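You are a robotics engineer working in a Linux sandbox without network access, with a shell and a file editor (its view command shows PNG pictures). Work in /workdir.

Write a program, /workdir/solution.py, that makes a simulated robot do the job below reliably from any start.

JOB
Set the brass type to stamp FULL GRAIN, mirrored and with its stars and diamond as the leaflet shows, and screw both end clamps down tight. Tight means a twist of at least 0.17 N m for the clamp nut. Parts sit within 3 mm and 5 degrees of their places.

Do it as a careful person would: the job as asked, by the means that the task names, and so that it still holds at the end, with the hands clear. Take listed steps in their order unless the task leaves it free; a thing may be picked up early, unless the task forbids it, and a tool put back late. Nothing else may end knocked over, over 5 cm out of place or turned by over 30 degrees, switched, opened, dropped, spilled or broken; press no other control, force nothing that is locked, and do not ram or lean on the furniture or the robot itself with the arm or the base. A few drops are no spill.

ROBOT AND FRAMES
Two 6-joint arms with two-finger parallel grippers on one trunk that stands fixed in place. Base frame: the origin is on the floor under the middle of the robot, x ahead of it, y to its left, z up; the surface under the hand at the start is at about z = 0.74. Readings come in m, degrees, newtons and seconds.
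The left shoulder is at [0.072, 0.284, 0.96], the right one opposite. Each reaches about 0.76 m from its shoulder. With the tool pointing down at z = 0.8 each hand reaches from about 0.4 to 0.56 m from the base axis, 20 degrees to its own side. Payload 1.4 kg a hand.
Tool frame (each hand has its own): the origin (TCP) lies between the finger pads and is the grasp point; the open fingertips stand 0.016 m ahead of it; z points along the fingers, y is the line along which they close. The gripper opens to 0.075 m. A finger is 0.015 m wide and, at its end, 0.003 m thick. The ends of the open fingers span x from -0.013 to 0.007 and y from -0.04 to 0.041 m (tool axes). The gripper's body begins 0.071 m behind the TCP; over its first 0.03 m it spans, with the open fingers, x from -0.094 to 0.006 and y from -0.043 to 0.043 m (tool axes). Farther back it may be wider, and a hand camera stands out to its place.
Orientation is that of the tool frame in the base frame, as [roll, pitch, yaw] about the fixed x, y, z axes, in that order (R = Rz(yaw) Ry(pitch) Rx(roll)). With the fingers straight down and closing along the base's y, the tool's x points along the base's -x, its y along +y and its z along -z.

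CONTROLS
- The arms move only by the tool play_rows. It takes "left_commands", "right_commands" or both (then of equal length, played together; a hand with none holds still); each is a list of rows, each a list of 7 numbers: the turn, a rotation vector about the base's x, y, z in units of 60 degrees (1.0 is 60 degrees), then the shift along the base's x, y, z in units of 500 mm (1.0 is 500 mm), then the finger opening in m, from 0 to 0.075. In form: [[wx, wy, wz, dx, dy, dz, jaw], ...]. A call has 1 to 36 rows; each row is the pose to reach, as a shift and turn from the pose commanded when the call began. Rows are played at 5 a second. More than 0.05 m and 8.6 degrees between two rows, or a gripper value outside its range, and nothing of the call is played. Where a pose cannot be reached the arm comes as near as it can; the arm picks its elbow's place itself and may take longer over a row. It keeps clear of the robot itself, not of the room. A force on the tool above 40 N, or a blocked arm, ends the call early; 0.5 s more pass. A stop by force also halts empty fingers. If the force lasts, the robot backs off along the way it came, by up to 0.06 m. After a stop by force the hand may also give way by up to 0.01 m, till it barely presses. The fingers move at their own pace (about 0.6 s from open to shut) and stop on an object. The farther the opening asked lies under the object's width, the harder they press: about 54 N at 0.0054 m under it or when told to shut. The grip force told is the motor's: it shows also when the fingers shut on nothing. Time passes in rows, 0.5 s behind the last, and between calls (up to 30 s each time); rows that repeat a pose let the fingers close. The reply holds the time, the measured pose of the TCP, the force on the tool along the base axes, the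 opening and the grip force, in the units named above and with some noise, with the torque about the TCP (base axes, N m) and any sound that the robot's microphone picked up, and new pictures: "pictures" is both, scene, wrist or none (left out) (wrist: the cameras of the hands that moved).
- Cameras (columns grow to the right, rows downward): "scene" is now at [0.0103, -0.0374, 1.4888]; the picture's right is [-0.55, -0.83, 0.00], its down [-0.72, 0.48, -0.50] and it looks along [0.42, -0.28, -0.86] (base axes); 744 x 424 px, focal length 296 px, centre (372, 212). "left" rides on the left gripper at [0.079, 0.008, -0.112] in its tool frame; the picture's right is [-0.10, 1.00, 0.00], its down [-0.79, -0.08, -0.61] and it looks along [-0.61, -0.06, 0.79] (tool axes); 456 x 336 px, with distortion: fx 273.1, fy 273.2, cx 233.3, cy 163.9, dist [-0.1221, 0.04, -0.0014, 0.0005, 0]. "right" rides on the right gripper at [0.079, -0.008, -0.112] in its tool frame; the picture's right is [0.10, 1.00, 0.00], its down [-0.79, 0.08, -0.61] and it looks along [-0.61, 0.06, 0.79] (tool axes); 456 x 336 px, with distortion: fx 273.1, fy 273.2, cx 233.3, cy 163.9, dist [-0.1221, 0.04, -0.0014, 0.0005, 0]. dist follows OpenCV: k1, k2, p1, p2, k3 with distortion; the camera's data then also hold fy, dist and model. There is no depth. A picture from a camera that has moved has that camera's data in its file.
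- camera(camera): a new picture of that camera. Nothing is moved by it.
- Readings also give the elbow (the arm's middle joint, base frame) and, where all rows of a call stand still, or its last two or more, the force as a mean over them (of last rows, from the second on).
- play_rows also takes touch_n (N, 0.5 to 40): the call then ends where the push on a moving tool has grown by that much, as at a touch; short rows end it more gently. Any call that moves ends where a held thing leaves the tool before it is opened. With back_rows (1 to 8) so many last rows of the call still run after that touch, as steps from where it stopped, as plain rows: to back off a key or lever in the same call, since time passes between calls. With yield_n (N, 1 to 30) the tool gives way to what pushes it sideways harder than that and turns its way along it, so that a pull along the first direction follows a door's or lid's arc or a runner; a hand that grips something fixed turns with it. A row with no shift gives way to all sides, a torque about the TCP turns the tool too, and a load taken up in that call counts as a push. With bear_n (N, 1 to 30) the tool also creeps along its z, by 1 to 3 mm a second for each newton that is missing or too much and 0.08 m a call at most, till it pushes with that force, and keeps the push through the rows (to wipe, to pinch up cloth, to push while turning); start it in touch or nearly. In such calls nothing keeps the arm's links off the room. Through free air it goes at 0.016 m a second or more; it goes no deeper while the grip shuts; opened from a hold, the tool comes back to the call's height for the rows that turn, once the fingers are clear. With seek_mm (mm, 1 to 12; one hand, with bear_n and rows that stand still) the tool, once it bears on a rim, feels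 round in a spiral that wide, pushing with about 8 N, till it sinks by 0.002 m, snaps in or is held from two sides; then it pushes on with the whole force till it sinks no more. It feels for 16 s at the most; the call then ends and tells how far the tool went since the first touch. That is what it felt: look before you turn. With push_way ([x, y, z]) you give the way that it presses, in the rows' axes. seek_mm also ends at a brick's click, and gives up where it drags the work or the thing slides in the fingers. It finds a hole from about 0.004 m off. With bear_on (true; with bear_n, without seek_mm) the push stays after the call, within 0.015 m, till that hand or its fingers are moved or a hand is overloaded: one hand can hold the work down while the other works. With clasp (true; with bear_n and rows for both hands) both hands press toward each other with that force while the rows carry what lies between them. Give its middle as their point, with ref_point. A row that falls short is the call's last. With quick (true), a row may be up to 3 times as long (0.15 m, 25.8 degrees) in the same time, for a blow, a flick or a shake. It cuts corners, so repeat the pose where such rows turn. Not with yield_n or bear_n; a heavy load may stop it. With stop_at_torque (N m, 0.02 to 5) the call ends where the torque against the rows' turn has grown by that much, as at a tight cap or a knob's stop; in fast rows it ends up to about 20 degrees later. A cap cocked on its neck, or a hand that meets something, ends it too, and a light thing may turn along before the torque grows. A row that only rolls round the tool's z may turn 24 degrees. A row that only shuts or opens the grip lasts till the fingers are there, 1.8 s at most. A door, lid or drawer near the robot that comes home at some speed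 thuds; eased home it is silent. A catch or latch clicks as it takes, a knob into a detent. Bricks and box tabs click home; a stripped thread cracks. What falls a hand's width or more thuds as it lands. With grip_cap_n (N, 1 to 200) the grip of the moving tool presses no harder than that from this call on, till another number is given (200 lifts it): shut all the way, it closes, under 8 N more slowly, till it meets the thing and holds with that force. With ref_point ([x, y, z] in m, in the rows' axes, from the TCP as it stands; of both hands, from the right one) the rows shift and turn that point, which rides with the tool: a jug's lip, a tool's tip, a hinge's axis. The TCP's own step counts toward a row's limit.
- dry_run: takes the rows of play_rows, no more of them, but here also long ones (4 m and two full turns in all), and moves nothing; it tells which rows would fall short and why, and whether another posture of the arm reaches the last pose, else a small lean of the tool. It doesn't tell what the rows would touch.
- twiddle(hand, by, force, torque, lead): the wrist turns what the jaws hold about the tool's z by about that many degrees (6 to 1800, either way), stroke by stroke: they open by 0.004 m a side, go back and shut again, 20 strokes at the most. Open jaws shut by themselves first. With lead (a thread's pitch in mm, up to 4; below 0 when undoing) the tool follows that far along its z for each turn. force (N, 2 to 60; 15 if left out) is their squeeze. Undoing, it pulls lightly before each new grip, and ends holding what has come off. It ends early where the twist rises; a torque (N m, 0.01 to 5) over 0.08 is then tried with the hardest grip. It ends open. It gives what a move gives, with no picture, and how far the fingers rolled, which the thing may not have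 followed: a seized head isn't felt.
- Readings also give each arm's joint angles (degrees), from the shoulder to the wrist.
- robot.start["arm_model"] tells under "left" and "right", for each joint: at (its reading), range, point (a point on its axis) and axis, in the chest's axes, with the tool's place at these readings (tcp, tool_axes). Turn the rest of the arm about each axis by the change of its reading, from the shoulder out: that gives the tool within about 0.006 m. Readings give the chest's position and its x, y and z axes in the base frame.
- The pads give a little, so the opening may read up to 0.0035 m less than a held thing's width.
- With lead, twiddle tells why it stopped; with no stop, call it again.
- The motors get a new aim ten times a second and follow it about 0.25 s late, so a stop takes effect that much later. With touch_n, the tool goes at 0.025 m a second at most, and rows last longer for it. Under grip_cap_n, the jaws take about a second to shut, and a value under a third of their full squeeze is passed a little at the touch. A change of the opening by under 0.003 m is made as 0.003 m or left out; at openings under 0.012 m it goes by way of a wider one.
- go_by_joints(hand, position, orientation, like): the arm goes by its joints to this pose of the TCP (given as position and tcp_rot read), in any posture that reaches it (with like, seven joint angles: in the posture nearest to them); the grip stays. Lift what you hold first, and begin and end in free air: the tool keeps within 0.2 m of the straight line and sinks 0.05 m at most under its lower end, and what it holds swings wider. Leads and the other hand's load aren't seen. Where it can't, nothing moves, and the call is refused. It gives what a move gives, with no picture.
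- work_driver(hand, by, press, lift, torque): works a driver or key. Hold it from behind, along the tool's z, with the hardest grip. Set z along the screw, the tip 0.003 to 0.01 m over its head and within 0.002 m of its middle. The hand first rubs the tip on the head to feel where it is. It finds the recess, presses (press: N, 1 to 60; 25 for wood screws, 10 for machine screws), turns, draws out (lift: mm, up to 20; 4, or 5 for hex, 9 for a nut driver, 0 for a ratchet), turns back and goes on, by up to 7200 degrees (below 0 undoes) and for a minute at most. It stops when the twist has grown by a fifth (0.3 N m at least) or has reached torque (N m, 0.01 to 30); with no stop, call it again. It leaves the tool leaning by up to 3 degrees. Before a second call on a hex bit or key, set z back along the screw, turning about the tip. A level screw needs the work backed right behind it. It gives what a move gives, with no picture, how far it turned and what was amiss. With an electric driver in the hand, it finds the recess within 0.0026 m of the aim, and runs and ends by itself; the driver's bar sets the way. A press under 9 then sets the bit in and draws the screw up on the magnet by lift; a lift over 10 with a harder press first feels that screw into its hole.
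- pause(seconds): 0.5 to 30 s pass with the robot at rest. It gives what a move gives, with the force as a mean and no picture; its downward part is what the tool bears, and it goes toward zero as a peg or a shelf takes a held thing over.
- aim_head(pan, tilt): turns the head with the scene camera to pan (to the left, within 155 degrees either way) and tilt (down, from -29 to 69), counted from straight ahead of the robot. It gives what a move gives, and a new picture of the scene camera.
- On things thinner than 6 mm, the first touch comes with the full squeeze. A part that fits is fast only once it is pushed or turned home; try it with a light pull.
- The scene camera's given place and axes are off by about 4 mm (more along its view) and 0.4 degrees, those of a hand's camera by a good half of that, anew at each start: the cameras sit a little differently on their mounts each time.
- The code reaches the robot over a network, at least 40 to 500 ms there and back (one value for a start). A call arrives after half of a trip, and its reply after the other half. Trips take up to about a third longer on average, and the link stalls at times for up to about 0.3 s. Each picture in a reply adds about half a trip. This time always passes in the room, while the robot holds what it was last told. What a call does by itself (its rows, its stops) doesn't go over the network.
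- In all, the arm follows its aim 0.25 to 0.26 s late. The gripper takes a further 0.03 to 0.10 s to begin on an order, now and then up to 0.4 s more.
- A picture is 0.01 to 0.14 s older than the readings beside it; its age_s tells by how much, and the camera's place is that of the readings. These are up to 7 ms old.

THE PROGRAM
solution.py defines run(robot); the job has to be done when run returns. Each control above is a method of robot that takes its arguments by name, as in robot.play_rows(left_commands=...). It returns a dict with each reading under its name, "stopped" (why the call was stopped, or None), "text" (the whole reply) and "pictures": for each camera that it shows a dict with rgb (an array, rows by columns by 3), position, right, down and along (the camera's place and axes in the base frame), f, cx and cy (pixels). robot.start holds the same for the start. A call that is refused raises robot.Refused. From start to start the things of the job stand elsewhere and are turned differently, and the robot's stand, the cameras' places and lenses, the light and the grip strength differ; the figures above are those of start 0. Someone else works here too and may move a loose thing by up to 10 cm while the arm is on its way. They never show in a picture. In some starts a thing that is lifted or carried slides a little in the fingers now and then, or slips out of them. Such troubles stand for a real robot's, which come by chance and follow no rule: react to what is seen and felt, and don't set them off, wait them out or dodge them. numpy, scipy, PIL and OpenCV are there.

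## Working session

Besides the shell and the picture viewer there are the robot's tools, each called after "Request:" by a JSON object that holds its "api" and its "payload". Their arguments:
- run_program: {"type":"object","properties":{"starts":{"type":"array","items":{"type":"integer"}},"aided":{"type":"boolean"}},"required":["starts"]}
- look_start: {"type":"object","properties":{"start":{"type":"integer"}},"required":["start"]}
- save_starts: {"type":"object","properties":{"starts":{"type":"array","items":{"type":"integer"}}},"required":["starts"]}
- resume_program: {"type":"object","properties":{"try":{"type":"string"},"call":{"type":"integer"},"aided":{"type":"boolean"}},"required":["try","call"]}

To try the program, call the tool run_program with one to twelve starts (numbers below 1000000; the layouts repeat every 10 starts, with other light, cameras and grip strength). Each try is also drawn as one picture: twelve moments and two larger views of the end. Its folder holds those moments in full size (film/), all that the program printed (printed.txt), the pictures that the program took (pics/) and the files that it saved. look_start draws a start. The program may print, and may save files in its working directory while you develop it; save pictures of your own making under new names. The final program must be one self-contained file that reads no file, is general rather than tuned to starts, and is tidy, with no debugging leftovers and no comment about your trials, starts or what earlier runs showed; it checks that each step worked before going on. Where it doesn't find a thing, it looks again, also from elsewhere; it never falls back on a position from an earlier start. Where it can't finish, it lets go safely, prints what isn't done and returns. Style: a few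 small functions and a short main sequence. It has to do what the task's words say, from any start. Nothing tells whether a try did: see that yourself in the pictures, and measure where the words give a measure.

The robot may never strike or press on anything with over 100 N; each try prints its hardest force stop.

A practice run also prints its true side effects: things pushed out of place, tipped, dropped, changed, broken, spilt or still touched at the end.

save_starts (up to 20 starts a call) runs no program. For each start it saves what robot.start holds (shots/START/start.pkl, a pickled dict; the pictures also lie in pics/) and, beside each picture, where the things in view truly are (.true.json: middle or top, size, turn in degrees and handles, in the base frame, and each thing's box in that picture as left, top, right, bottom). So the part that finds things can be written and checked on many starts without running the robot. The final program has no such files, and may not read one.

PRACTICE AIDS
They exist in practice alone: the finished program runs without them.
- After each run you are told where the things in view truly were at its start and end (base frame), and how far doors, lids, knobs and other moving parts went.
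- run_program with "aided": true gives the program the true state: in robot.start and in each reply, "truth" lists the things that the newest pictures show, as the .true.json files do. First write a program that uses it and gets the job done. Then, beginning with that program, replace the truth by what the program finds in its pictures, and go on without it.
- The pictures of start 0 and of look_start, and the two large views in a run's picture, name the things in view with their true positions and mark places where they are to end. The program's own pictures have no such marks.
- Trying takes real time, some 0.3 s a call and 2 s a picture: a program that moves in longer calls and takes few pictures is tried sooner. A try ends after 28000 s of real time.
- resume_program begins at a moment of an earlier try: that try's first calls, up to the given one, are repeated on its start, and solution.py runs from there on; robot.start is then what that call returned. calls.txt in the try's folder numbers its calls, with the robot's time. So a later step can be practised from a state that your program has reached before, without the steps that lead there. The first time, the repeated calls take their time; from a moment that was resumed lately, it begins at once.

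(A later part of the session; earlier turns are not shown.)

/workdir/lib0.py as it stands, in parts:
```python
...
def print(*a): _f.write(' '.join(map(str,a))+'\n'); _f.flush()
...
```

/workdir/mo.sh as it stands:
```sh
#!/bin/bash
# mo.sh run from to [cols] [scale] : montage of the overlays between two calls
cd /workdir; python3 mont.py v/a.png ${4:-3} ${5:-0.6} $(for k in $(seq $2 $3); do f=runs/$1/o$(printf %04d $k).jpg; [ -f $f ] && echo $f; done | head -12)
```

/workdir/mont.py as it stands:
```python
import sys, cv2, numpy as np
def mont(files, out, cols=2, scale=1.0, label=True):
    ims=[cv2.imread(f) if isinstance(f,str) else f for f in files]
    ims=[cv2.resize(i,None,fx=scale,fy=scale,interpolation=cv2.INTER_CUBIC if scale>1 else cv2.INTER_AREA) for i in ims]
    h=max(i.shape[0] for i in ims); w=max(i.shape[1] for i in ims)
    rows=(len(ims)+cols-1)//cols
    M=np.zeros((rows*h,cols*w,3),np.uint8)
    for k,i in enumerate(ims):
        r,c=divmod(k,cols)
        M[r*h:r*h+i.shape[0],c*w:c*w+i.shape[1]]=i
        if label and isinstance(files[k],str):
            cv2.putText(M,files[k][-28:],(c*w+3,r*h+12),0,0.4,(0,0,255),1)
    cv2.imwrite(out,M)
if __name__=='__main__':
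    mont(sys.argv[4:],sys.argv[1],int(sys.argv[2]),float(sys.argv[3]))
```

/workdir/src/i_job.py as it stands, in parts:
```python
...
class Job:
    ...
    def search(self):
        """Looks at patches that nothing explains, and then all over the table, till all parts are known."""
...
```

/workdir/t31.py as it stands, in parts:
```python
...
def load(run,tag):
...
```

```bash
cd /workdir && for s in 10676 10787; do grep -n "PROOF" runs/082_start$s/out.txt; n=$(grep -n "PROOF" runs/082_start$s/out.txt | cut -d: -f1); sed -n "$((n-22)),$((n))p" runs/082_start$s/out.txt | cut -c1-150; done; grep -h PROOF runs/082_*/out.txt
```

```text
570:[1020] PROOF ['I'] [-0.4, -0.7, -0.5, -0.4, -0.5, -0.3, -0.2, 0.2, 0.4, -0.3, 0.1, 0.0, 0.0, 0.5, -0.2]
[961] stroke [0.31 0.89 0.09 0.07 0.34 0.34] z 19.6 0.04 True 53.5
[964] look left 0.5s holder
[964] stroke from [-0.37 -0.85  0.38]
[969] stroke [ 0.9   1.21 -0.09  0.07  0.37 -0.16] z 19.0 0.04 True 53.8
[972] look left 0.6s holder
[974] stroke from [ 0.54 -0.72  0.99]
[978] stroke [-0.51 -1.55  0.2  -0.67 -0.54  2.71] z 18.4 0.5 True 53.4
[981] look left 0.6s holder
[984] stroke from [-0.06  0.78 -1.37]
[986] stroke [ 2.5   0.69 -0.73  0.58 -0.12  3.34] z 18.0 0.49 True 53.7
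[987] TIGHT 0.49 18.0
[990] look left 0.5s holder I?
[994] look left 0.7s holder
[997] look left 0.7s holder
[1000] look left 0.6s holder
[1005] HOME 24 24 1.0 0.0
[1005] look right 0.8s holder
[1010] HOME 24 24 1.0 0.33
[1010] look left 0.8s holder
[1015] look left 0.3s holder
[1020] HOME 24 24 1.0 0.12
[1020] look left 0.6s holder
[1020] PROOF ['I'] [-0.4, -0.7, -0.5, -0.4, -0.5, -0.3, -0.2, 0.2, 0.4, -0.3, 0.1, 0.0, 0.0, 0.5, -0.2]
603:[1033] PROOF ['A'] [1.7, 1.9, 2.1, 2.4, 2.1, 2.6, 2.6, 2.8, 3.1, 0.8, -0.2, 0.2, 0.0, 0.0, 0.4, -0.1]
[973] stroke from [0.17 0.1  0.48]
[978] stroke [-0.04  0.35  0.    0.39 -0.23  0.04] z 19.5 -0.01 True 53.5
[981] look left 0.5s holder
[983] stroke from [ 0.91 -0.1   0.33]
[988] stroke [-0.01  0.81  0.1  -0.01  0.19 -0.28] z 18.8 0.05 True 52.9
[991] look left 0.5s holder nut?
[993] stroke from [-0.16  0.04 -0.15]
[996] stroke [ 3.67 -2.57  0.44 -0.49 -0.78  2.24] z 18.2 0.41 False 53.0
[999] look left 0.5s holder
[1000] stroke from [-0.47 -0.31 -0.26]
[1002] stroke [2.31 1.84 1.   0.28 0.07 3.11] z 18.0 0.43 True 53.3
[1003] TIGHT 0.43 18.0
[1006] look left 0.5s holder
[1011] look left 0.6s holder
[1014] look left 0.6s holder
[1019] HOME 24 24 1.0 0.0
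[1019] look right 0.8s holder I?
[1024] HOME 24 24 1.0 0.0
[1024] look left 0.8s holder
[1028] look left 0.4s holder
[1033] HOME 24 24 1.0 0.0
[1033] look left 0.5s holder
[1033] PROOF ['A'] [1.7, 1.9, 2.1, 2.4, 2.1, 2.6, 2.6, 2.8, 3.1, 0.8, -0.2, 0.2, 0.0, 0.0, 0.4, -0.1]
[1122] PROOF [] [-2.3, -2.0, -1.9, -2.2, -2.1, -1.8, -1.6, -1.2, -0.9, -0.8, -0.7, -1.2, -0.0, -0.0, 0.2, -0.1]
[1040] PROOF [] [1.1, -0.4, -1.0, -0.9, -0.9, -0.6, -0.8, -1.1, -0.8, -0.6, -0.9, -0.3, -0.0, 0.0, 0.3, -0.2]
[1095] PROOF [] [0.3, 0.3, 0.7, 0.7, -1.1, -1.0, -0.8, -0.6, -0.0, 0.0, -0.3, -0.2, 0.0, 0.0, 0.5, -0.4]
[865] PROOF [] [-0.6, -0.5, -0.4, -0.5, -0.6, -0.2, -0.1, -0.6, -0.2, 0.1, -0.3, -0.9, 0.0, -0.0, 0.4, 0.0]
[916] PROOF [] [0.9, 0.8, -0.4, -0.5, -0.6, 0.1, -0.1, -0.0, 0.3, 0.0, -0.4, -0.1, 0.0, 0.0, 0.5, -0.3]
[1020] PROOF ['I'] [-0.4, -0.7, -0.5, -0.4, -0.5, -0.3, -0.2, 0.2, 0.4, -0.3, 0.1, 0.0, 0.0, 0.5, -0.2]
[1033] PROOF ['A'] [1.7, 1.9, 2.1, 2.4, 2.1, 2.6, 2.6, 2.8, 3.1, 0.8, -0.2, 0.2, 0.0, 0.0, 0.4, -0.1]
[1128] PROOF [] [-2.2, -1.9, -2.0, -1.4, -1.9, -2.1, -1.9, -1.6, -1.2, -0.4, -1.1, -0.6, 0.0, 0.0, 0.4, -0.1]
[931] PROOF [] [-0.7, -1.5, -1.3, -1.3, -1.4, -1.3, -1.1, -0.9, -0.4, -0.3, -0.5, -0.1, 0.0, 0.0, 0.5, -0.3]
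```

```bash
cd /workdir && ls runs/082_start10010 | grep -v "^o0\|^o1\|^ck"; ls runs/082_start10010/film | head -30; grep -H PROOF runs/0[678]*/out.txt | sed 's/runs\///; s/\/out.txt//' | awk '{ $2=""; print }' | cut -c1-120 | tail -62
```

```text
calls.pkl
calls.txt
film
film.png
out.txt
pics
printed.txt
solution.py
00_0s.png
01_50s.png
02_123s.png
03_198s.png
04_395s.png
05_615s.png
06_846s.png
07_1049s.png
08_1443s.png
09_1777s.png
10_2299s.png
11_2459s.png
064_start5010:[826]  [] [0.5, 0.6, 0.9, 0.6, 0.1, 0.2, 0.1, 0.5, 0.2, -0.8, -1.0, -1.8, 0.0, -0.0, 0.5, -0.2]
064_start5121:[1000]  [] [1.0, 0.0, -0.0, -0.0, -0.2, -0.3, -0.5, -0.5, -0.3, -0.5, -0.8, -0.9, 0.0, -0.0, 0.2, -0.2]
064_start5232:[889]  [] [1.8, 1.5, 1.7, 1.7, 1.3, 1.5, 1.1, 1.4, 1.4, 1.6, 0.9, 1.1, -0.0, -0.0, 0.3, -0.4]
064_start5343:[997]  [] [-0.7, -0.7, -0.7, -0.7, -1.1, -1.1, -1.4, -1.4, -1.3, -1.7, -1.8, -1.6, -0.0, -0.0, 0.2, -0.2]
064_start5454:[901]  [] [0.6, 0.6, 0.8, 0.2, -0.0, 0.0, 0.0, 0.2, 0.3, 0.4, 0.1, -0.5, -0.0, -0.0, 0.3, 0.0]
064_start5565:[923]  [] [0.2, -0.7, -0.7, -0.9, -1.1, -0.8, -1.2, -1.2, -0.9, -0.9, -1.3, -1.7, 0.0, -0.0, 0.5, -0.5]
064_start5787:[968]  [] [0.6, 0.5, 0.6, 0.6, 0.1, 0.5, 0.2, 0.2, 0.0, 0.1, -0.3, -0.4, -0.0, 0.0, 0.4, -0.1]
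064_start5898:[1034]  [] [0.2, 0.0, -0.3, -0.3, -0.4, -0.7, -0.7, -0.7, -0.6, -0.2, -1.0, -0.9, 0.0, 0.0, 0.2, -0.2]
064_start5909:[867]  [] [2.0, 1.4, 1.7, 1.3, 1.0, 0.9, 0.2, 0.2, 0.4, 0.6, -0.1, -0.1, 0.0, 0.0, 0.3, -0.3]
068_start5676:[992]  [] [0.5, -0.2, -0.1, -0.2, -0.9, -0.8, -0.9, -0.7, -0.8, -0.6, -1.1, -0.8, 0.0, 0.0, 0.9, -0.1]
069_start7010:[1035]  [] [0.8, 0.7, 0.5, 0.4, 0.0, 0.0, -0.2, -0.0, -0.1, 0.3, -0.4, -1.5, 0.0, -0.0, 0.5, -0.1]
069_start7121:[959]  [] [1.5, 0.7, 0.5, 0.5, 0.3, 0.3, -0.0, 0.0, 0.2, 0.2, -0.4, -0.5, -0.0, 0.0, 0.3, -0.2]
069_start7232:[977]  [] [1.1, 0.8, 0.6, 0.4, -0.1, -0.0, -0.2, -0.1, 0.1, 0.2, -0.1, -0.7, 0.0, -0.0, 0.4, 0.0]
069_start7343:[859]  [] [-0.2, -0.2, -0.0, -0.3, -0.2, -0.5, -0.4, -0.3, -0.0, -0.3, -0.3, -0.5, 0.0, 0.0, 0.0, -0.4]
069_start7454:[812]  [] [0.3, 0.3, 0.4, 0.2, -0.0, -0.3, -0.4, -0.1, -0.0, 0.0, -0.4, -1.0, -0.0, 0.0, 0.3, -0.0]
069_start7565:[917]  [] [0.7, -0.1, -0.1, -0.3, -0.5, -0.4, -0.6, -0.8, -0.3, -1.1, -0.8, -1.0, 0.0, -0.0, 0.4, -0.1]
069_start7676:[883]  [] [-0.1, -0.4, -0.5, -0.5, -0.9, -0.8, -0.9, -0.8, -0.8, -0.6, -1.1, -1.0, 0.0, 0.0, 0.3, -0.2]
069_start7787:[897]  [] [-0.0, -0.0, 0.1, 0.1, -0.1, 0.1, -0.2, -0.1, 0.0, 0.4, -0.5, -0.4, 0.0, 0.0, 0.3, -0.1]
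069_start7898:[964]  [] [0.6, 0.8, 0.4, 0.3, 0.1, 0.1, -0.2, -0.2, -0.1, 0.2, -0.5, -0.1, -0.0, 0.0, 0.6, -0.2]
069_start7909:[856]  [] [2.8, 2.3, 2.3, 2.2, 1.7, 0.1, -0.0, -0.0, 0.1, -0.4, -0.4, 0.1, -0.0, 0.0, 0.5, -0.2]
072_start8010:[843]  [] [0.5, 0.8, 0.9, 0.4, 0.1, 0.1, 0.4, 0.7, 1.0, 1.1, -0.1, -0.8, -0.0, -0.0, 0.3, 0.0]
072_start8121:[967]  [] [0.6, -0.1, 0.1, 0.1, 0.2, 0.5, 0.3, 0.5, 0.9, 0.1, -0.3, 0.1, 0.0, 0.0, 0.2, -0.2]
072_start8232:[818]  [] [0.6, 0.7, 0.1, -0.0, -0.2, 0.1, 0.0, 0.3, 0.7, 1.3, 0.7, 0.3, 0.0, 0.0, 0.3, -0.4]
072_start8343:[834]  [] [1.1, 0.9, 1.2, 0.9, 1.1, 1.3, 0.8, 0.2, 0.2, -0.8, -0.4, -0.6, 0.0, -0.0, 0.0, -0.2]
072_start8454:[776]  [] [0.1, -0.0, 0.2, 0.3, -0.1, 0.1, -0.3, 0.1, 0.4, 0.5, 0.2, -0.9, 0.0, 0.0, 0.3, -0.1]
072_start8565:[1020]  [] [0.1, 0.0, 0.3, 0.4, 0.2, 0.5, -0.4, -0.3, 0.1, 0.2, -0.1, 0.1, 0.0, 0.0, 0.4, 0.0]
072_start8676:[1102]  [] [-0.0, -0.4, -0.1, -0.2, -0.3, -0.1, -0.4, -0.7, -0.3, -0.3, -0.6, -0.0, -0.0, 0.0, 0.3, -0.2]
072_start8787:[816]  [] [-0.0, -0.4, -0.1, 0.0, -0.0, 0.4, 0.3, 0.5, 0.8, -0.7, -0.5, 0.3, 0.0, -0.0, 0.4, -0.1]
072_start8898:[881]  [] [-0.5, -0.4, -0.9, -0.9, -0.8, -1.0, -0.8, -0.9, -0.4, -0.3, -0.7, -0.2, 0.0, 0.0, 0.4, -0.1]
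072_start8909:[902]  [] [2.3, 2.5, 2.5, 2.4, 2.2, 0.9, 0.4, -0.8, -0.6, -0.0, -1.0, -0.4, -0.0, -0.0, 0.4, -0.4]
077_start6009:[1030]  [] [0.8, 0.7, 0.9, 0.8, 0.7, -0.2, -0.4, -0.2, 0.0, 0.4, -0.0, 0.6, 0.0, 0.0, 0.2, 0.3]
077_start6014:[783]  [] [0.2, 0.2, 0.5, 0.5, -0.2, 0.2, -0.6, -0.1, 0.1, 0.3, 0.3, -0.0, 0.0, 0.0, 0.3, -0.3]
077_start6027:[936]  [] [0.7, 0.4, 0.6, 0.7, 0.6, 0.9, 0.8, 0.9, 1.2, 0.8, 0.4, 0.2, 0.0, -0.0, 0.4, -0.0]
077_start6033:[950]  [] [-0.2, 0.1, 0.3, -0.1, 0.1, 0.2, 0.4, 0.5, 0.9, 0.6, 0.3, 0.1, 0.0, 0.0, 0.0, -0.2]
077_start6045:[859]  [] [1.0, 0.2, 0.5, 0.3, 0.5, 1.0, 0.9, 1.1, 1.4, 1.6, -0.0, 0.1, -0.0, 0.0, 0.5, -0.4]
077_start6051:[867]  [] [-0.5, -0.8, -1.3, -1.3, -1.4, -0.9, -1.0, -0.9, -0.6, -0.2, -0.4, 0.5, -0.0, -0.0, 0.3, -0.2]
077_start6056:[894]  [] [-0.4, -0.8, -0.9, -1.0, -1.0, -0.8, -0.9, -0.5, -0.4, -0.4, -0.8, -0.0, -0.0, 0.0, 0.3, -0.1]
077_start6060:[863]  [] [-0.4, 0.0, 0.4, 0.0, 0.4, 0.3, 0.3, 0.7, 0.9, -0.5, -0.2, -0.7, -0.0, 0.0, 0.2, -0.1]
077_start6104:[809]  [] [1.0, 1.0, 0.9, 0.4, 0.3, 0.8, -0.4, 0.0, 0.4, 0.8, 0.5, -0.8, 0.0, 0.0, 0.3, -0.0]
077_start6108:[927]  [] [0.8, -0.3, -0.4, -0.5, -0.3, -0.3, -1.1, -1.0, -0.6, -0.2, -0.6, -0.1, -0.0, -0.0, 0.2, -0.1]
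081_start9010:[1223]  [] [-0.3, -0.0, 0.3, 0.2, -0.2, -1.1, -0.5, -0.2, -0.4, -0.3, -0.2, -0.6, -0.0, -0.0, 0.2, -0.2]
081_start9121:[1030]  [] [0.5, -0.1, -0.3, -0.1, -0.2, 0.1, -0.1, -0.7, -0.5, -0.3, -0.4, 0.1, -0.0, 0.0, 0.1, -0.1]
081_start9232:[919]  [] [0.6, 0.7, -0.0, -0.4, -0.7, -0.6, -0.5, -0.3, 0.2, -0.6, -0.9, -0.7, 0.0, 0.0, 0.4, -0.4]
081_start9343:[1226]  [] [-0.6, -0.3, -0.1, 0.1, 0.2, -0.3, -0.0, -0.4, -0.4, -1.0, -0.5, -0.5, 0.0, -0.0, 0.4, -0.2]
081_start9454:[869]  [] [0.1, 0.2, 0.6, 0.3, 0.1, 0.4, 0.1, 0.1, 0.2, 0.6, 0.3, -0.4, 0.0, -0.0, 0.2, -0.1]
081_start9565:[946]  [] [1.4, 1.4, 1.8, 1.5, 1.6, 2.1, 2.0, 2.1, 2.2, 0.5, -0.8, -0.7, 0.0, -0.0, 0.3, -0.3]
081_start9676:[1099]  [] [-0.2, -0.6, -0.3, -0.3, -0.4, -0.0, -0.1, 0.1, 0.4, 0.4, 0.4, 0.4, 0.0, 0.0, 0.4, -0.2]
081_start9787:[1101]  [] [0.1, 0.1, 0.2, 0.5, 0.2, 0.7, 0.5, 0.8, 0.9, 0.2, -0.3, -0.3, -0.0, 0.0, 0.3, -0.2]
081_start9898:[1050]  [] [0.4, 0.3, 0.4, 0.4, 0.4, 0.5, 0.4, 0.5, 0.5, 1.0, 0.3, 0.5, 0.0, 0.0, 0.3, -0.2]
081_start9909:[997]  [] [1.0, 0.7, 0.9, 0.9, 0.7, 0.3, 0.3, 0.5, 0.9, 1.1, 0.8, 1.6, 0.0, -0.0, 0.4, -0.3]
082_start10010:[1122]  [] [-2.3, -2.0, -1.9, -2.2, -2.1, -1.8, -1.6, -1.2, -0.9, -0.8, -0.7, -1.2, -0.0, -0.0, 0.2, -0.1
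082_start10121:[1040]  [] [1.1, -0.4, -1.0, -0.9, -0.9, -0.6, -0.8, -1.1, -0.8, -0.6, -0.9, -0.3, -0.0, 0.0, 0.3, -0.2]
082_start10232:[1095]  [] [0.3, 0.3, 0.7, 0.7, -1.1, -1.0, -0.8, -0.6, -0.0, 0.0, -0.3, -0.2, 0.0, 0.0, 0.5, -0.4]
082_start10454:[865]  [] [-0.6, -0.5, -0.4, -0.5, -0.6, -0.2, -0.1, -0.6, -0.2, 0.1, -0.3, -0.9, 0.0, -0.0, 0.4, 0.0]
082_start10565:[916]  [] [0.9, 0.8, -0.4, -0.5, -0.6, 0.1, -0.1, -0.0, 0.3, 0.0, -0.4, -0.1, 0.0, 0.0, 0.5, -0.3]
082_start10676:[1020]  ['I'] [-0.4, -0.7, -0.5, -0.4, -0.5, -0.3, -0.2, 0.2, 0.4, -0.3, 0.1, 0.0, 0.0, 0.5, -0.2]
082_start10787:[1033]  ['A'] [1.7, 1.9, 2.1, 2.4, 2.1, 2.6, 2.6, 2.8, 3.1, 0.8, -0.2, 0.2, 0.0, 0.0, 0.4, -0.1]
082_start10898:[1128]  [] [-2.2, -1.9, -2.0, -1.4, -1.9, -2.1, -1.9, -1.6, -1.2, -0.4, -1.1, -0.6, 0.0, 0.0, 0.4, -0.1]
082_start10909:[931]  [] [-0.7, -1.5, -1.3, -1.3, -1.4, -1.3, -1.1, -0.9, -0.4, -0.3, -0.5, -0.1, 0.0, 0.0, 0.5, -0.3]
```

```bash
cd /workdir && for s in 10010 10787; do echo $s; grep "slide\|placed\|PLAN.*final\|TROUBLE" runs/082_start$s/out.txt | cut -c1-48 | awk '/PLAN/{printf "\n%s %s %s:",$1,$3,$4;next} /slide/{gsub(/\[/," ");printf " %s",$3;next} /placed/{gsub(/\[/," ");printf " placed %s",$4;next} {printf " TROUBLE"}'; echo; done; n=$(grep -n "CHECKPOINT 12$" runs/082_start10010/out.txt | cut -d: -f1); sed -n "$n,\$p" runs/082_start10010/out.txt | grep "align\|down" | head -24 | cut -c1-100
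```

```text
10010

[187] star right: -5.12 -3.72 -0.71 0.01 placed -0.86
[238] F right: -3.29 -2.91 -1.11 0.79 placed 0.2
[284] U right: -4.24 -1.64 -0.71 0.28 placed -0.03
[310] L right: -5.1 -3.67 -1.04 -0. placed 0.57
[337] L right: -6.99 -3.24 -0.71 0.64 placed 0.15
[387] diamond right: -5.95 -3.14 -1.79 0.09 placed 0.41
[416] G right: -6.56 -4.89 -1.91 0.05 placed -0.74
[443] R right: -5.67 -4.25 -1.83 -0.26 placed -0.44
[490] A right: -6.59 -2.58 -1.36 -0.17 placed -0.95
[518] I right: -5.8 -5.04 -2.69 0.21 placed -0.5
[547] N right: -5.29 -4.18 -1.47 -0.89 1.23 placed -0.18
[571] star right: -4.18 -3.13 -1.61 0.55 placed -0.16
[621] clamp right: TROUBLE
[712] clamp right: placed 0.
[769] clamp right: placed -0.
[831] nut right:
[958] nut right:
10787

[49] star left: -4.53 -2.3 0.02 placed -0.18 TROUBLE
[132] F left: -5.51 -3.35 0.38 placed -0.74
[159] U right: -6.4 -4.44 -4.1 -2.14 -0.77 0.44 placed -2.24
[216] L right: -5.48 -3.51 -2.86 -0.68 0.72 placed -0.24
[245] L right: -5.35 -3.95 -3.63 -2.02 -0.7 0.76 placed 1.3
[272] diamond left: -6.08 -1.85 -0.48 -0.38 1.38 placed -0.03 TROUBLE TROUBLE
[418] G left: -5.17 -2.89 -0.38 -0.38 0.62 placed -0.57
[452] R left: -3.8 -1.08 -0.37 1.44 placed -0.52
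[502] A left: -6.59 -3.73 0.74 placed -0.59
[530] I left: -4.15 -1.63 -1.18 -0.47 -0.47 -0.48 -0.48 -0.38 placed -0.77
[563] N left: -4.87 -3.4 -0.09 placed -0.87
[612] star left: -4.44 -0.84 0.3 placed -0.94
[665] clamp right: placed 0.
[706] clamp left: placed 0.
[740] nut right:
[870] nut left:
[618] set down [-0.85 -0.52 -0.86  0.16  0.2  -0.17]
[640] align [-2.49  0.92  3.04  0.11  0.45 -0.32]
[642] align [-1.34 -0.24  0.5  -0.08  0.27 -0.07]
[643] align [ 5.63 -0.23  0.47 -0.04  0.28 -0.06]
[645] align [ 1.87  0.05 -0.1  -0.15 -0.12 -0.21]
[647] align [ 1.06 -0.26 -0.64  0.13  0.08 -0.05]
[649] align [ 0.36  0.09  0.45 -0.21 -0.07  0.19]
[650] down [ 0.78 -0.34 10.65 -0.15  0.02  0.21] [0.4, -1.6, 3.4]
[653] align [ 1.16 -1.04 -2.05 -0.22  0.03  0.22]
[655] align [ 1.06 -0.26 -0.02  0.18 -0.47 -0.13]
[657] align [ 1.2  -0.35 -0.41 -0.13 -0.33 -0.13]
[659] align [ 1.05 -0.36 -0.76  0.   -0.34  0.07]
[661] align [ 0.28  0.46  0.75  0.01 -0.03  0.02]
[662] down [ 0.04  0.61  2.08 -0.16 -0.11 -0.01] [-1.4, -0.3, -0.1]
[665] align [ 1.47  0.96 -2.01 -0.04 -0.08 -0.25]
[667] align [ 1.44  0.95 -0.6   0.12 -0.29 -0.24]
[669] align [ 0.47  0.99  1.    0.2  -0.11 -0.14]
[670] down [-0.31  0.17 16.32  0.2  -0.1  -0.13] [-1.9, -2.7, 3.7]
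[673] align [ 0.15  0.95  3.73  0.18  0.25 -0.15]
[675] align [-0.05 -0.54  2.94 -0.13  0.28  0.15]
[677] align [-0.14 -0.87  1.52 -0.34  0.38  0.18]
[678] down [-1.54 -1.8  17.83 -0.34  0.37  0.18] [-1.5, -2.1, 4.8]
[681] align [-1.04 -1.9   4.95 -0.26  0.49  0.2 ]
[683] align [-1.08  0.49  2.48  0.28  0.19  0.05]
```

```bash
cd /workdir && cat > t68.py <<'P'
import re,glob,numpy as np
rows=[]
for f in sorted(glob.glob('runs/0[678]*/out.txt')):
    if f<'runs/062': continue
    name=None; k=0; end=0; last=None
    for l in open(f):
        if ' PLAN ' in l: name=l.split()[2]; k=0
        m=re.search(r'CHECKPOINT (\d+)$',l)
        if m: end=int(m[1])
        if name=='clamp' and '] align' in l: last=[float(x) for x in re.findall(r'-?\d+\.?\d*',l.split('align')[1])]
        if name=='clamp' and '] down' in l:
            v=[float(x) for x in re.findall(r'-?\d+\.?\d*',l.split('down')[1])]
            s=1 if end==12 else -1
            rows.append((f[5:-8],k,s*v[0],s*v[1],v[2],s*last[0],last[2],np.hypot(v[6],v[7]),v[8])); k+=1
R=np.array([r[1:] for r in rows])
ok=R[:,3]<1
print(len(R),'ok',ok.sum(),'first tries',(R[:,0]==0).sum(),'ok first',(ok&(R[:,0]==0)).sum())
print('ok x pct',np.percentile(R[ok,1],[2,10,50,90,98]).round(2),'y',np.percentile(R[ok,2],[2,10,50,90,98]).round(2),'z',np.percentile(R[ok,3],[2,10,50,90,98]).round(1))
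for r in rows:
    if r[4]>=1: print(r[0],r[1],*['%.1f'%x for x in r[2:]])
P
python3 t68.py
```

```text
189 ok 136 first tries 141 ok first 115
ok x pct [-1.34 -0.84 -0.08  0.64  1.05] y [-1.17 -0.93 -0.15  0.7   0.94] z [-13.8 -13.3 -10.6  -3.5  -1.6]
064_start5343 0 0.8 -0.3 17.5 0.9 1.1 3.4 4.7
064_start5343 1 -0.1 -0.2 17.3 0.7 1.3 5.0 3.6
064_start5343 2 -0.0 -0.2 17.3 0.8 1.7 2.1 3.1
064_start5343 3 -0.5 -0.2 16.8 0.9 2.4 4.8 2.0
064_start5343 0 1.0 -1.6 8.4 0.8 0.2 1.9 1.8
064_start5565 0 0.8 -0.1 8.9 1.0 0.8 0.3 3.6
064_start5787 0 0.8 -0.4 15.7 0.8 -0.3 1.3 3.3
064_start5787 1 -0.1 -0.1 15.5 0.4 0.2 1.8 3.9
064_start5787 2 0.1 0.1 14.9 0.2 -0.3 4.8 3.8
064_start5787 3 -0.5 -0.1 15.2 -0.0 -0.2 4.0 2.5
069_start7010 0 -0.4 0.4 16.9 -0.5 1.0 2.3 3.6
069_start7232 0 0.0 -0.9 9.1 0.2 0.7 0.8 3.4
069_start7454 0 1.4 -0.7 8.2 0.9 0.7 1.4 3.4
072_start8010 0 0.5 -0.5 6.4 0.7 -0.3 1.6 3.5
072_start8787 0 2.0 -1.4 8.0 1.0 -0.3 1.3 3.5
077_start6009 0 0.3 1.1 7.6 0.8 0.3 1.8 4.1
077_start6009 1 0.3 -1.6 7.3 -0.3 1.2 2.0 3.6
077_start6027 0 0.8 -0.9 7.5 0.8 -0.6 1.3 3.6
077_start6051 0 -0.2 -0.1 7.2 0.3 0.8 1.1 3.8
077_start6051 1 -0.3 -0.6 7.1 -0.2 -0.8 0.5 3.7
077_start6051 2 0.6 -0.6 16.4 -0.2 1.1 0.4 3.7
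077_start6051 0 -0.4 0.8 8.2 0.2 0.8 1.0 5.0
077_start6051 1 0.7 1.4 8.7 0.4 -0.3 0.4 3.5
081_start9010 0 1.1 0.7 8.9 0.8 0.6 1.5 4.1
081_start9010 0 -0.5 0.1 7.5 0.5 -1.1 1.3 3.6
081_start9343 0 1.4 1.4 9.3 1.0 1.1 0.5 3.8
081_start9565 0 1.2 -1.0 8.8 1.0 -0.3 1.5 3.6
081_start9676 0 -0.3 -0.7 7.9 -0.5 0.9 2.8 4.1
081_start9787 0 1.5 -1.2 8.0 0.9 -0.3 1.4 4.3
081_start9909 0 1.3 0.2 9.4 0.7 0.1 2.7 3.6
081_start9909 1 -0.5 0.0 15.4 0.9 -0.1 3.0 3.2
081_start9909 2 -1.0 0.2 15.6 0.5 1.4 1.6 4.0
081_start9909 3 -0.6 0.3 15.7 0.2 1.4 0.8 2.9
082_start10010 0 0.8 -0.3 10.7 0.4 0.5 1.6 3.4
082_start10010 1 0.0 0.6 2.1 0.3 0.8 1.4 -0.1
082_start10010 2 -0.3 0.2 16.3 0.5 1.0 3.3 3.7
082_start10010 3 -1.5 -1.8 17.8 -0.1 1.5 2.6 4.8
082_start10010 4 -1.3 0.0 16.5 -0.9 0.6 2.4 2.0
082_start10010 5 -0.0 0.0 16.4 -0.2 0.2 0.4 4.0
082_start10565 0 0.7 -0.5 7.9 0.8 -0.3 1.5 3.9
082_start10787 0 -0.2 0.2 3.3 -0.3 0.9 0.6 -1.7
082_start10898 0 0.0 -0.6 16.1 -0.1 0.6 5.6 1.0
082_start10898 1 -0.7 -0.5 15.8 -0.7 0.7 2.5 3.6
082_start10898 2 -0.7 0.2 15.9 0.3 1.0 2.8 3.1
082_start10898 3 0.4 -0.6 16.1 0.6 0.7 1.9 4.6
082_start10898 4 -1.0 -0.5 16.0 0.1 0.5 6.2 0.9
082_start10898 5 -0.8 -0.3 16.1 0.5 1.6 1.1 4.3
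082_start10898 0 -0.4 -0.0 16.5 0.3 1.2 1.9 4.5
082_start10898 1 -1.1 -0.2 15.8 -0.7 0.6 4.3 3.4
082_start10898 2 -0.9 -0.1 16.4 -1.0 1.9 4.2 5.9
082_start10898 3 -0.4 -0.5 16.7 -0.7 1.8 3.2 1.8
082_start10898 4 -0.3 -0.3 15.8 -0.4 1.8 0.6 5.3
082_start10909 0 0.2 0.5 8.8 0.3 -0.3 2.5 2.7
```

```bash
cd /workdir && cat > t69.py <<'P'
import re,glob,numpy as np
out=[]
for f in sorted(glob.glob('runs/0[678]*/out.txt')):
    if f<'runs/062': continue
    cur=None
    for l in open(f):
        num=lambda s:[float(x) for x in re.findall(r'-?\d+\.?\d*',s)]
        if ' PLAN ' in l:
            cur=None
            if ' clamp ' in l and 'final' in l: cur=dict(f=f[5:-8],arm=l.split()[3],v=num(l.split('width')[1]),z=[],call=l.split()[0]); out.append(cur)
        if cur and '] in hand' in l: cur['hand']=num(l.split('in hand')[1])
        if cur and '] holding' in l: cur['hold']=num(l.split('holding')[1])
        if cur and '] down' in l: cur['z'].append(num(l.split('down')[1])[2])
import collections
g=collections.defaultdict(list)
for c in out:
    if c['z']: g[(c['v'][0],c['v'][2],round(c['v'][3]),round(c['v'][5]))].append(c)
for k in sorted(g): print(k,len(g[k]),'high:',[(c['f'][4:],c['call'],c['arm'],sum(z>13 for z in c['z'])) for c in g[k] if max(c['z'])>13],'stud',sum(any(1<z<13 for z in c['z']) for c in g[k]))
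P
python3 t69.py; ls runs/082_start10898/film; grep -n "PLAN clamp\|down \|TROUBLE" runs/082_start10898/out.txt | tail -22 | cut -c1-120
```

```text
(22.0, 0.0, -18, 38) 1 high: [] stud 0
(22.0, 0.0, -18, 39) 8 high: [('start7010', '[635]', 'right', 1)] stud 2
(22.0, 0.0, -17, 39) 11 high: [] stud 3
(22.0, 4.0, -18, 37) 18 high: [('start9909', '[560]', 'left', 3), ('start10010', '[621]', 'right', 4)] stud 3
(22.0, 4.0, -18, 39) 1 high: [] stud 0
(22.0, 4.0, -17, 39) 2 high: [] stud 0
(22.0, 8.0, -17, 37) 1 high: [] stud 0
(22.0, 8.0, -16, 38) 12 high: [] stud 1
(22.0, 8.0, -15, 38) 6 high: [] stud 0
(22.0, 12.0, -16, 41) 1 high: [] stud 1
(22.0, 12.0, -15, 38) 10 high: [] stud 0
(22.0, 12.0, -15, 39) 1 high: [] stud 0
(22.0, 16.0, -16, 41) 1 high: [] stud 1
(22.0, 16.0, -15, 37) 1 high: [] stud 0
(22.0, 16.0, -15, 41) 5 high: [('start6051', '[449]', 'right', 1)] stud 4
(22.0, 16.0, -14, 37) 1 high: [] stud 0
(22.0, 16.0, -14, 39) 24 high: [] stud 5
(22.0, 20.0, -21, 38) 1 high: [] stud 0
(22.0, 20.0, -21, 40) 2 high: [] stud 0
(22.0, 20.0, -21, 41) 1 high: [] stud 0
(22.0, 20.0, -20, 38) 4 high: [('start10898', '[585]', 'left', 6), ('start10898', '[663]', 'left', 5)] stud 0
(22.0, 20.0, -15, 37) 1 high: [] stud 0
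(22.0, 20.0, -14, 37) 3 high: [] stud 0
(22.0, 24.0, -22, 40) 3 high: [] stud 0
(22.0, 24.0, -21, 38) 3 high: [] stud 0
(22.0, 24.0, -15, 39) 2 high: [('start5787', '[545]', 'right', 4)] stud 0
(22.0, 24.0, -14, 40) 3 high: [] stud 0
(22.0, 28.0, -14, 39) 3 high: [] stud 1
(22.0, 28.0, -14, 40) 1 high: [] stud 0
(22.0, 28.0, -13, 38) 1 high: [] stud 0
(22.0, 32.0, -13, 38) 2 high: [] stud 0
(22.0, 36.0, -13, 38) 1 high: [] stud 0
(22.0, 36.0, -12, 40) 1 high: [] stud 0
(22.0, 40.0, -14, 37) 1 high: [('start5343', '[528]', 'right', 4)] stud 0
(22.0, 40.0, -13, 38) 1 high: [] stud 0
(22.0, 40.0, -12, 38) 1 high: [] stud 0
(22.0, 48.0, -11, 37) 2 high: [] stud 0
00_0s.png
01_44s.png
02_127s.png
03_192s.png
04_313s.png
05_599s.png
06_738s.png
07_1025s.png
08_1273s.png
09_1569s.png
10_2146s.png
11_2323s.png
394:[623] down [-0.66 -0.46 15.83  0.05  0.53  0.13] [-2.0, 1.5, 3.6]
400:[629] down [-0.66  0.19 15.94  0.33  0.22  0.11] [-2.1, 1.8, 3.1]
406:[635] down [ 0.41 -0.6  16.05  0.14  0.03  0.03] [1.2, -1.5, 4.6]
412:[641] down [-1.02 -0.5  16.01 -0.27 -0.11 -0.15] [-5.1, 3.5, 0.9]
420:[649] down [-0.79 -0.31 16.08 -0.32  0.01  0.29] [0.8, -0.8, 4.3]
422:[651] TROUBLE Trouble('the clamp does not go down into its place')
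426:[660] set down [ 0.59  0.49 -0.3  -0.22 -0.21  0.35]
428:[663] PLAN clamp left merit 0.11 width 22 tilt 20 20 [-20.02   0.    38.11] final
451:[694] down [-0.42 -0.01 16.54 -0.13  0.18  0.08] [1.8, -0.5, 4.5]
459:[702] down [-1.1  -0.16 15.75  0.01 -0.04  0.1 ] [-3.8, 2.1, 3.4]
463:[706] down [-0.86 -0.07 16.42  0.03 -0.15  0.05] [3.5, -2.4, 5.9]
469:[712] down [-0.39 -0.46 16.67 -0.05 -0.06  0.12] [-2.3, 2.2, 1.8]
475:[718] down [-0.31 -0.29 15.83 -0.06  0.01  0.01] [-0.3, 0.5, 5.3]
481:[724] down [  1.13  -0.59 -13.53  -0.29   0.04  -0.11] [2.4, -2.5, 5.2]
487:[733] PLAN clamp left merit 0.94 width 4 tilt 20 20 [-23.    -8.97  27.52] [  25.   -100.     -0.48    0.03   -0.11 
496:[756] set down [ 0.37 -0.21 -0.78 -0.32 -0.15  0.06]
498:[759] PLAN clamp left merit 0.17 width 22 tilt 8 8 [-15.4    0.    38.12] final
520:[789] down [  0.46  -0.46 -13.87  -0.06   0.03  -0.13] [-0.1, 1.1, 3.8]
551:[826] down [-0.02  0.76 -0.37  0.35 -0.03  0.03] [0.2, -0.1, 4.0]
603:[963] set down [ 0.88 -0.9   0.39 -0.26 -0.29  0.19]
618:[987] down [ 1.25 -0.32 10.31  0.02  0.01  0.03] [-0.4, 1.2, 3.3]
626:[995] down [-0.75  0.14  0.42  0.23  0.17  0.01] [-0.4, 0.4, 4.7]
```

```bash
cd /workdir && cat > t70.py <<'P'
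import sys,types,pickle,numpy as np
m=types.ModuleType('S'); sys.modules['S']=m; exec(compile(open('/workdir/old/sol082.py').read(),'s.py','exec'),m.__dict__)
for run in sys.argv[1:]:
  print(run)
  for k in range(1,16):
    x,cov,h,things,arms,placed,calls=pickle.load(open(f'runs/{run}/ck{k}.pkl','rb'))
    row=sorted([t for t in things if t['base'] and t['name'] in m.TYPES],key=lambda t:-t['guess'][0,3])
    print(k,calls,[round(x[t['own'][0]],1) for t in row])
P
python3 t70.py 082_start10787 081_start9565 072_start8909 | sed 's/np.float64//g; s/[()]//g'; ./mo.sh 082_start10787 495 535 4 0.45
```

```text
082_start10787
1 75 [-0.2]
2 159 [0.2, -0.7]
3 191 [0.4, 0.1, -2.2]
4 245 [0.5, 0.9, -2.5, -0.2]
5 272 [1.0, 1.3, 1.4, 2.0, 1.3]
6 302 [0.6, 0.6, 0.8, 0.9, 0.3, -0.0]
7 452 [0.2, 0.5, 0.7, 0.9, 0.2, 0.1, -0.6]
8 479 [-0.0, 0.1, 0.3, 0.7, -0.1, -0.1, -0.7, -0.5]
9 530 [-0.1, 0.0, 0.3, 0.4, -0.3, -0.3, -0.9, -0.7, -0.6]
10 563 [0.6, -0.4, 0.0, 0.5, 0.0, 0.3, -0.0, 0.4, 1.1, -0.8]
11 588 [0.2, 0.6, 0.9, 1.0, 0.9, 1.3, 1.5, 2.0, 2.6, 0.5, -0.9]
12 641 [1.3, 1.5, 1.7, 1.7, 1.6, 2.2, 2.1, 2.7, 3.2, 0.9, -0.6, -0.9]
13 706 [2.2, 2.4, 2.6, 3.1, 2.7, 3.2, 3.7, 3.7, 3.8, 1.7, 0.2, 0.5]
14 740 [2.0, 2.2, 2.3, 2.8, 2.4, 2.9, 3.3, 3.2, 2.7, 0.6, -0.4, 0.1]
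15 870 [2.1, 2.3, 2.4, 2.8, 2.3, 2.9, 2.9, 3.0, 2.9, 0.8, -0.2, 0.2]
081_start9565
1 106 [-1.7]
2 154 [0.7, 1.3]
3 200 [1.0, 1.6, 1.4]
4 230 [1.5, 2.0, 1.8, 0.5]
5 288 [1.3, 1.9, 1.6, 0.3, -0.2]
6 315 [1.1, 1.4, 1.6, 0.3, 0.4, 0.5]
7 347 [1.1, 1.6, 1.8, 0.5, 0.7, 1.3, -0.4]
8 400 [0.0, -0.3, 0.2, -1.4, -1.3, -0.6, -1.4, -1.2]
9 430 [-0.2, -0.5, -0.1, -1.6, -1.6, -0.9, -1.3, -0.8, -0.4]
10 461 [-0.3, -1.6, -0.2, -1.4, -1.2, -0.5, -0.2, 0.2, 0.8, -1.0]
11 491 [-0.0, -1.3, 0.2, -1.0, -0.7, 0.0, 2.3, 2.0, 2.2, 0.4, -2.5]
12 545 [0.3, -0.9, 1.9, 1.5, 1.6, 2.3, 2.0, 2.2, 2.5, 1.0, -0.9, -1.2]
13 609 [1.8, 2.1, 2.4, 2.4, 2.5, 3.4, 3.1, 3.0, 3.0, 1.4, -0.5, -0.3]
14 639 [1.1, 0.2, 1.0, 0.2, 0.3, 1.4, 1.2, 1.3, 1.6, -0.0, -1.4, -2.1]
15 782 [1.8, 1.2, 1.5, 1.3, 1.3, 1.8, 1.7, 1.7, 1.9, 0.1, -1.1, -1.7]
072_start8909
1 71 [-1.0]
2 96 [0.7, -0.3]
3 125 [1.5, 1.1, 0.7]
4 151 [1.0, 0.8, 0.5, -0.5]
5 175 [-0.4, -0.2, -0.1, 0.1, -0.6]
6 202 [0.2, 0.1, 0.8, 0.8, 0.5, -0.2]
7 250 [1.9, 1.4, 2.3, 2.3, 2.3, 0.7, 0.2]
8 295 [1.9, 1.6, 2.3, 2.4, 2.3, 0.7, 0.1, -0.7]
9 318 [1.7, 1.3, 2.1, 2.1, 2.1, 0.4, -0.2, -0.9, -1.0]
10 352 [1.9, 1.5, 2.3, 2.3, 2.3, 1.3, 1.0, -0.4, -0.3, -2.7]
11 385 [3.5, 4.1, 3.5, 3.3, 3.2, 1.3, 0.9, -0.4, -0.2, -0.6, -1.9]
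12 441 [2.3, 2.5, 2.7, 3.2, 2.6, 0.9, 0.2, -0.8, -0.7, -0.6, -1.4, -1.2]
13 495 [2.8, 3.4, 3.2, 3.1, 2.8, 1.5, 1.2, -0.2, -0.1, -0.0, -0.9, 0.0]
14 526 [2.7, 3.2, 3.0, 2.8, 2.5, 1.3, 1.0, -1.0, -0.6, -0.2, -1.0, 0.1]
15 695 [2.4, 2.6, 2.4, 2.3, 2.1, 0.7, 0.4, -0.9, -0.7, -0.4, -1.0, -0.3]
```

View /workdir/v/a.png

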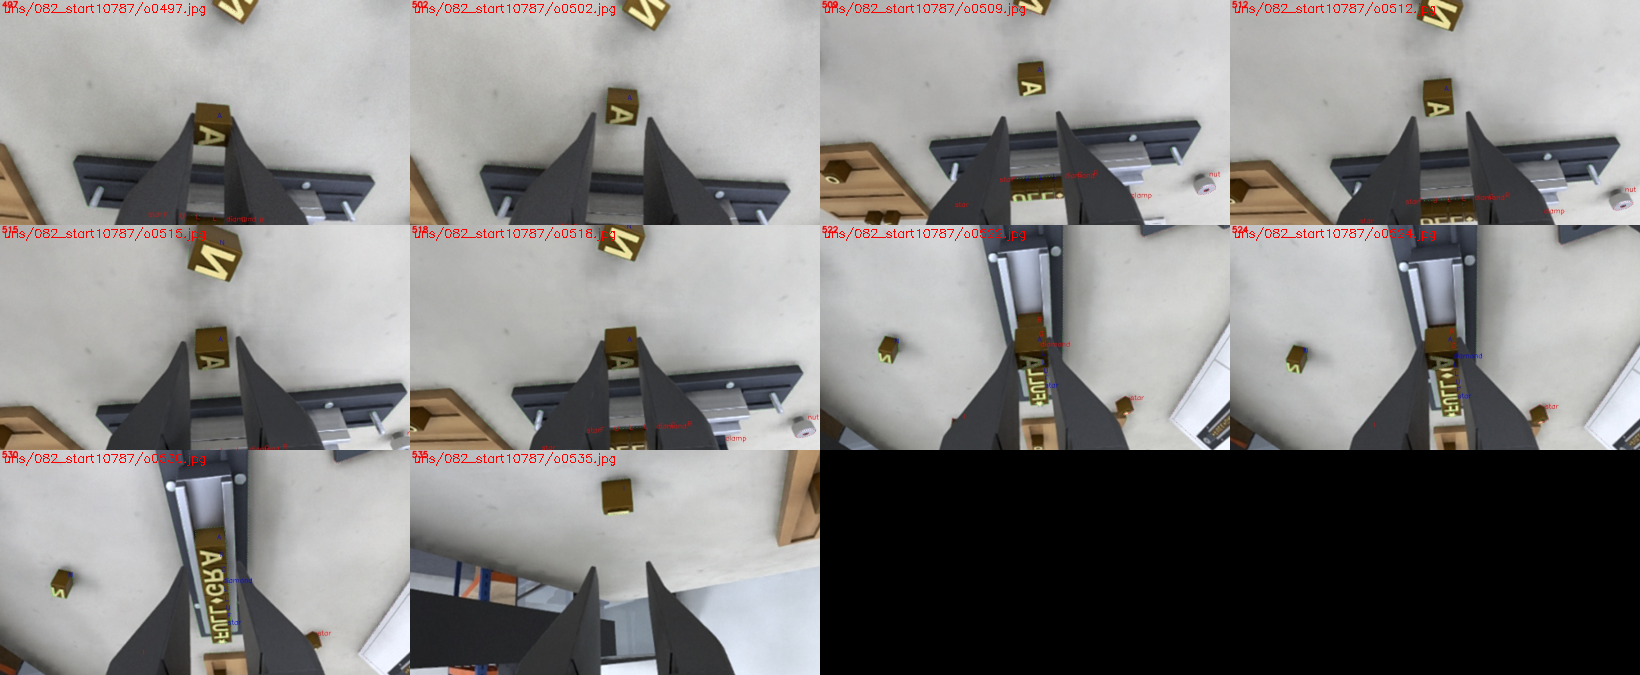

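```bash
cd /workdir && ./mo.sh 082_start10676 990 1010 3 0.6; grep -A12 "PLAN I .*final" runs/082_start10787/out.txt | cut -c1-140; grep -A12 "PLAN I .*final" runs/081_start9565/out.txt | grep "PLAN\|grip\|hold\|hand" | cut -c1-140;  grep -A12 "PLAN diamond .*final" runs/072_start8909/out.txt | grep "PLAN\|grip\|hold\|hand" | cut -c1-140
```

```text
[530] PLAN I left merit 0.07 width 20 tilt 40 40 [ 9.91 -0.   27.13] final
[535] look left 0.5s 
[537] look left 0.5s 
[540] look left 0.4s 
[541] grip error [ 0.36 -0.01 -0.64  0.09  0.21  0.24] opening 18.9 20 0
[541] holding [ 10.2    0.    26.52 169.03  -0.   -61.87]
[543] look left 0.5s I*
[543] in hand True [ 10.48   0.07  26.02 168.98   0.21 -61.31]
[547] look left 0.6s holder I*
[549] look left 0.6s holder I*
[549] align [ 1.24  0.35  5.11  0.23 -0.46 -0.28]
[551] look left 0.7s holder I*
[551] align [ 0.13  0.71  1.44  0.19 -0.2  -0.13]
[430] PLAN I left merit -0.01 width 20 tilt 32 32 [ 9.17 -0.   29.09] final
[443] grip error [ 0.07 -0.5  -1.02 -0.17 -0.24 -0.32] opening 18.9 20 0
[443] holding [  7.71   0.    28.51 173.13  -0.   -49.26]
[445] in hand True [   7.68   -0.31   27.88 -172.86    0.24   50.06]
[449] look left 0.5s holder I*
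[451] look left 0.6s holder I*
[453] look left 0.5s holder I*
[175] PLAN diamond left merit 0.06 width 20 tilt 40 40 [ 9.91 -0.   27.13] final
[185] grip error [ 0.98  0.2  -0.22 -0.17  0.01 -0.08] opening 18.9 20 0
[185] holding [ 10.82   0.    26.94 169.14  -0.   -61.58]
[187] in hand True [  10.77    0.11   26.84 -169.     -0.09   61.81]
[190] look left 0.5s holder diamond*
[192] look left 0.5s holder diamond*
[194] look left 0.8s holder diamond*
```

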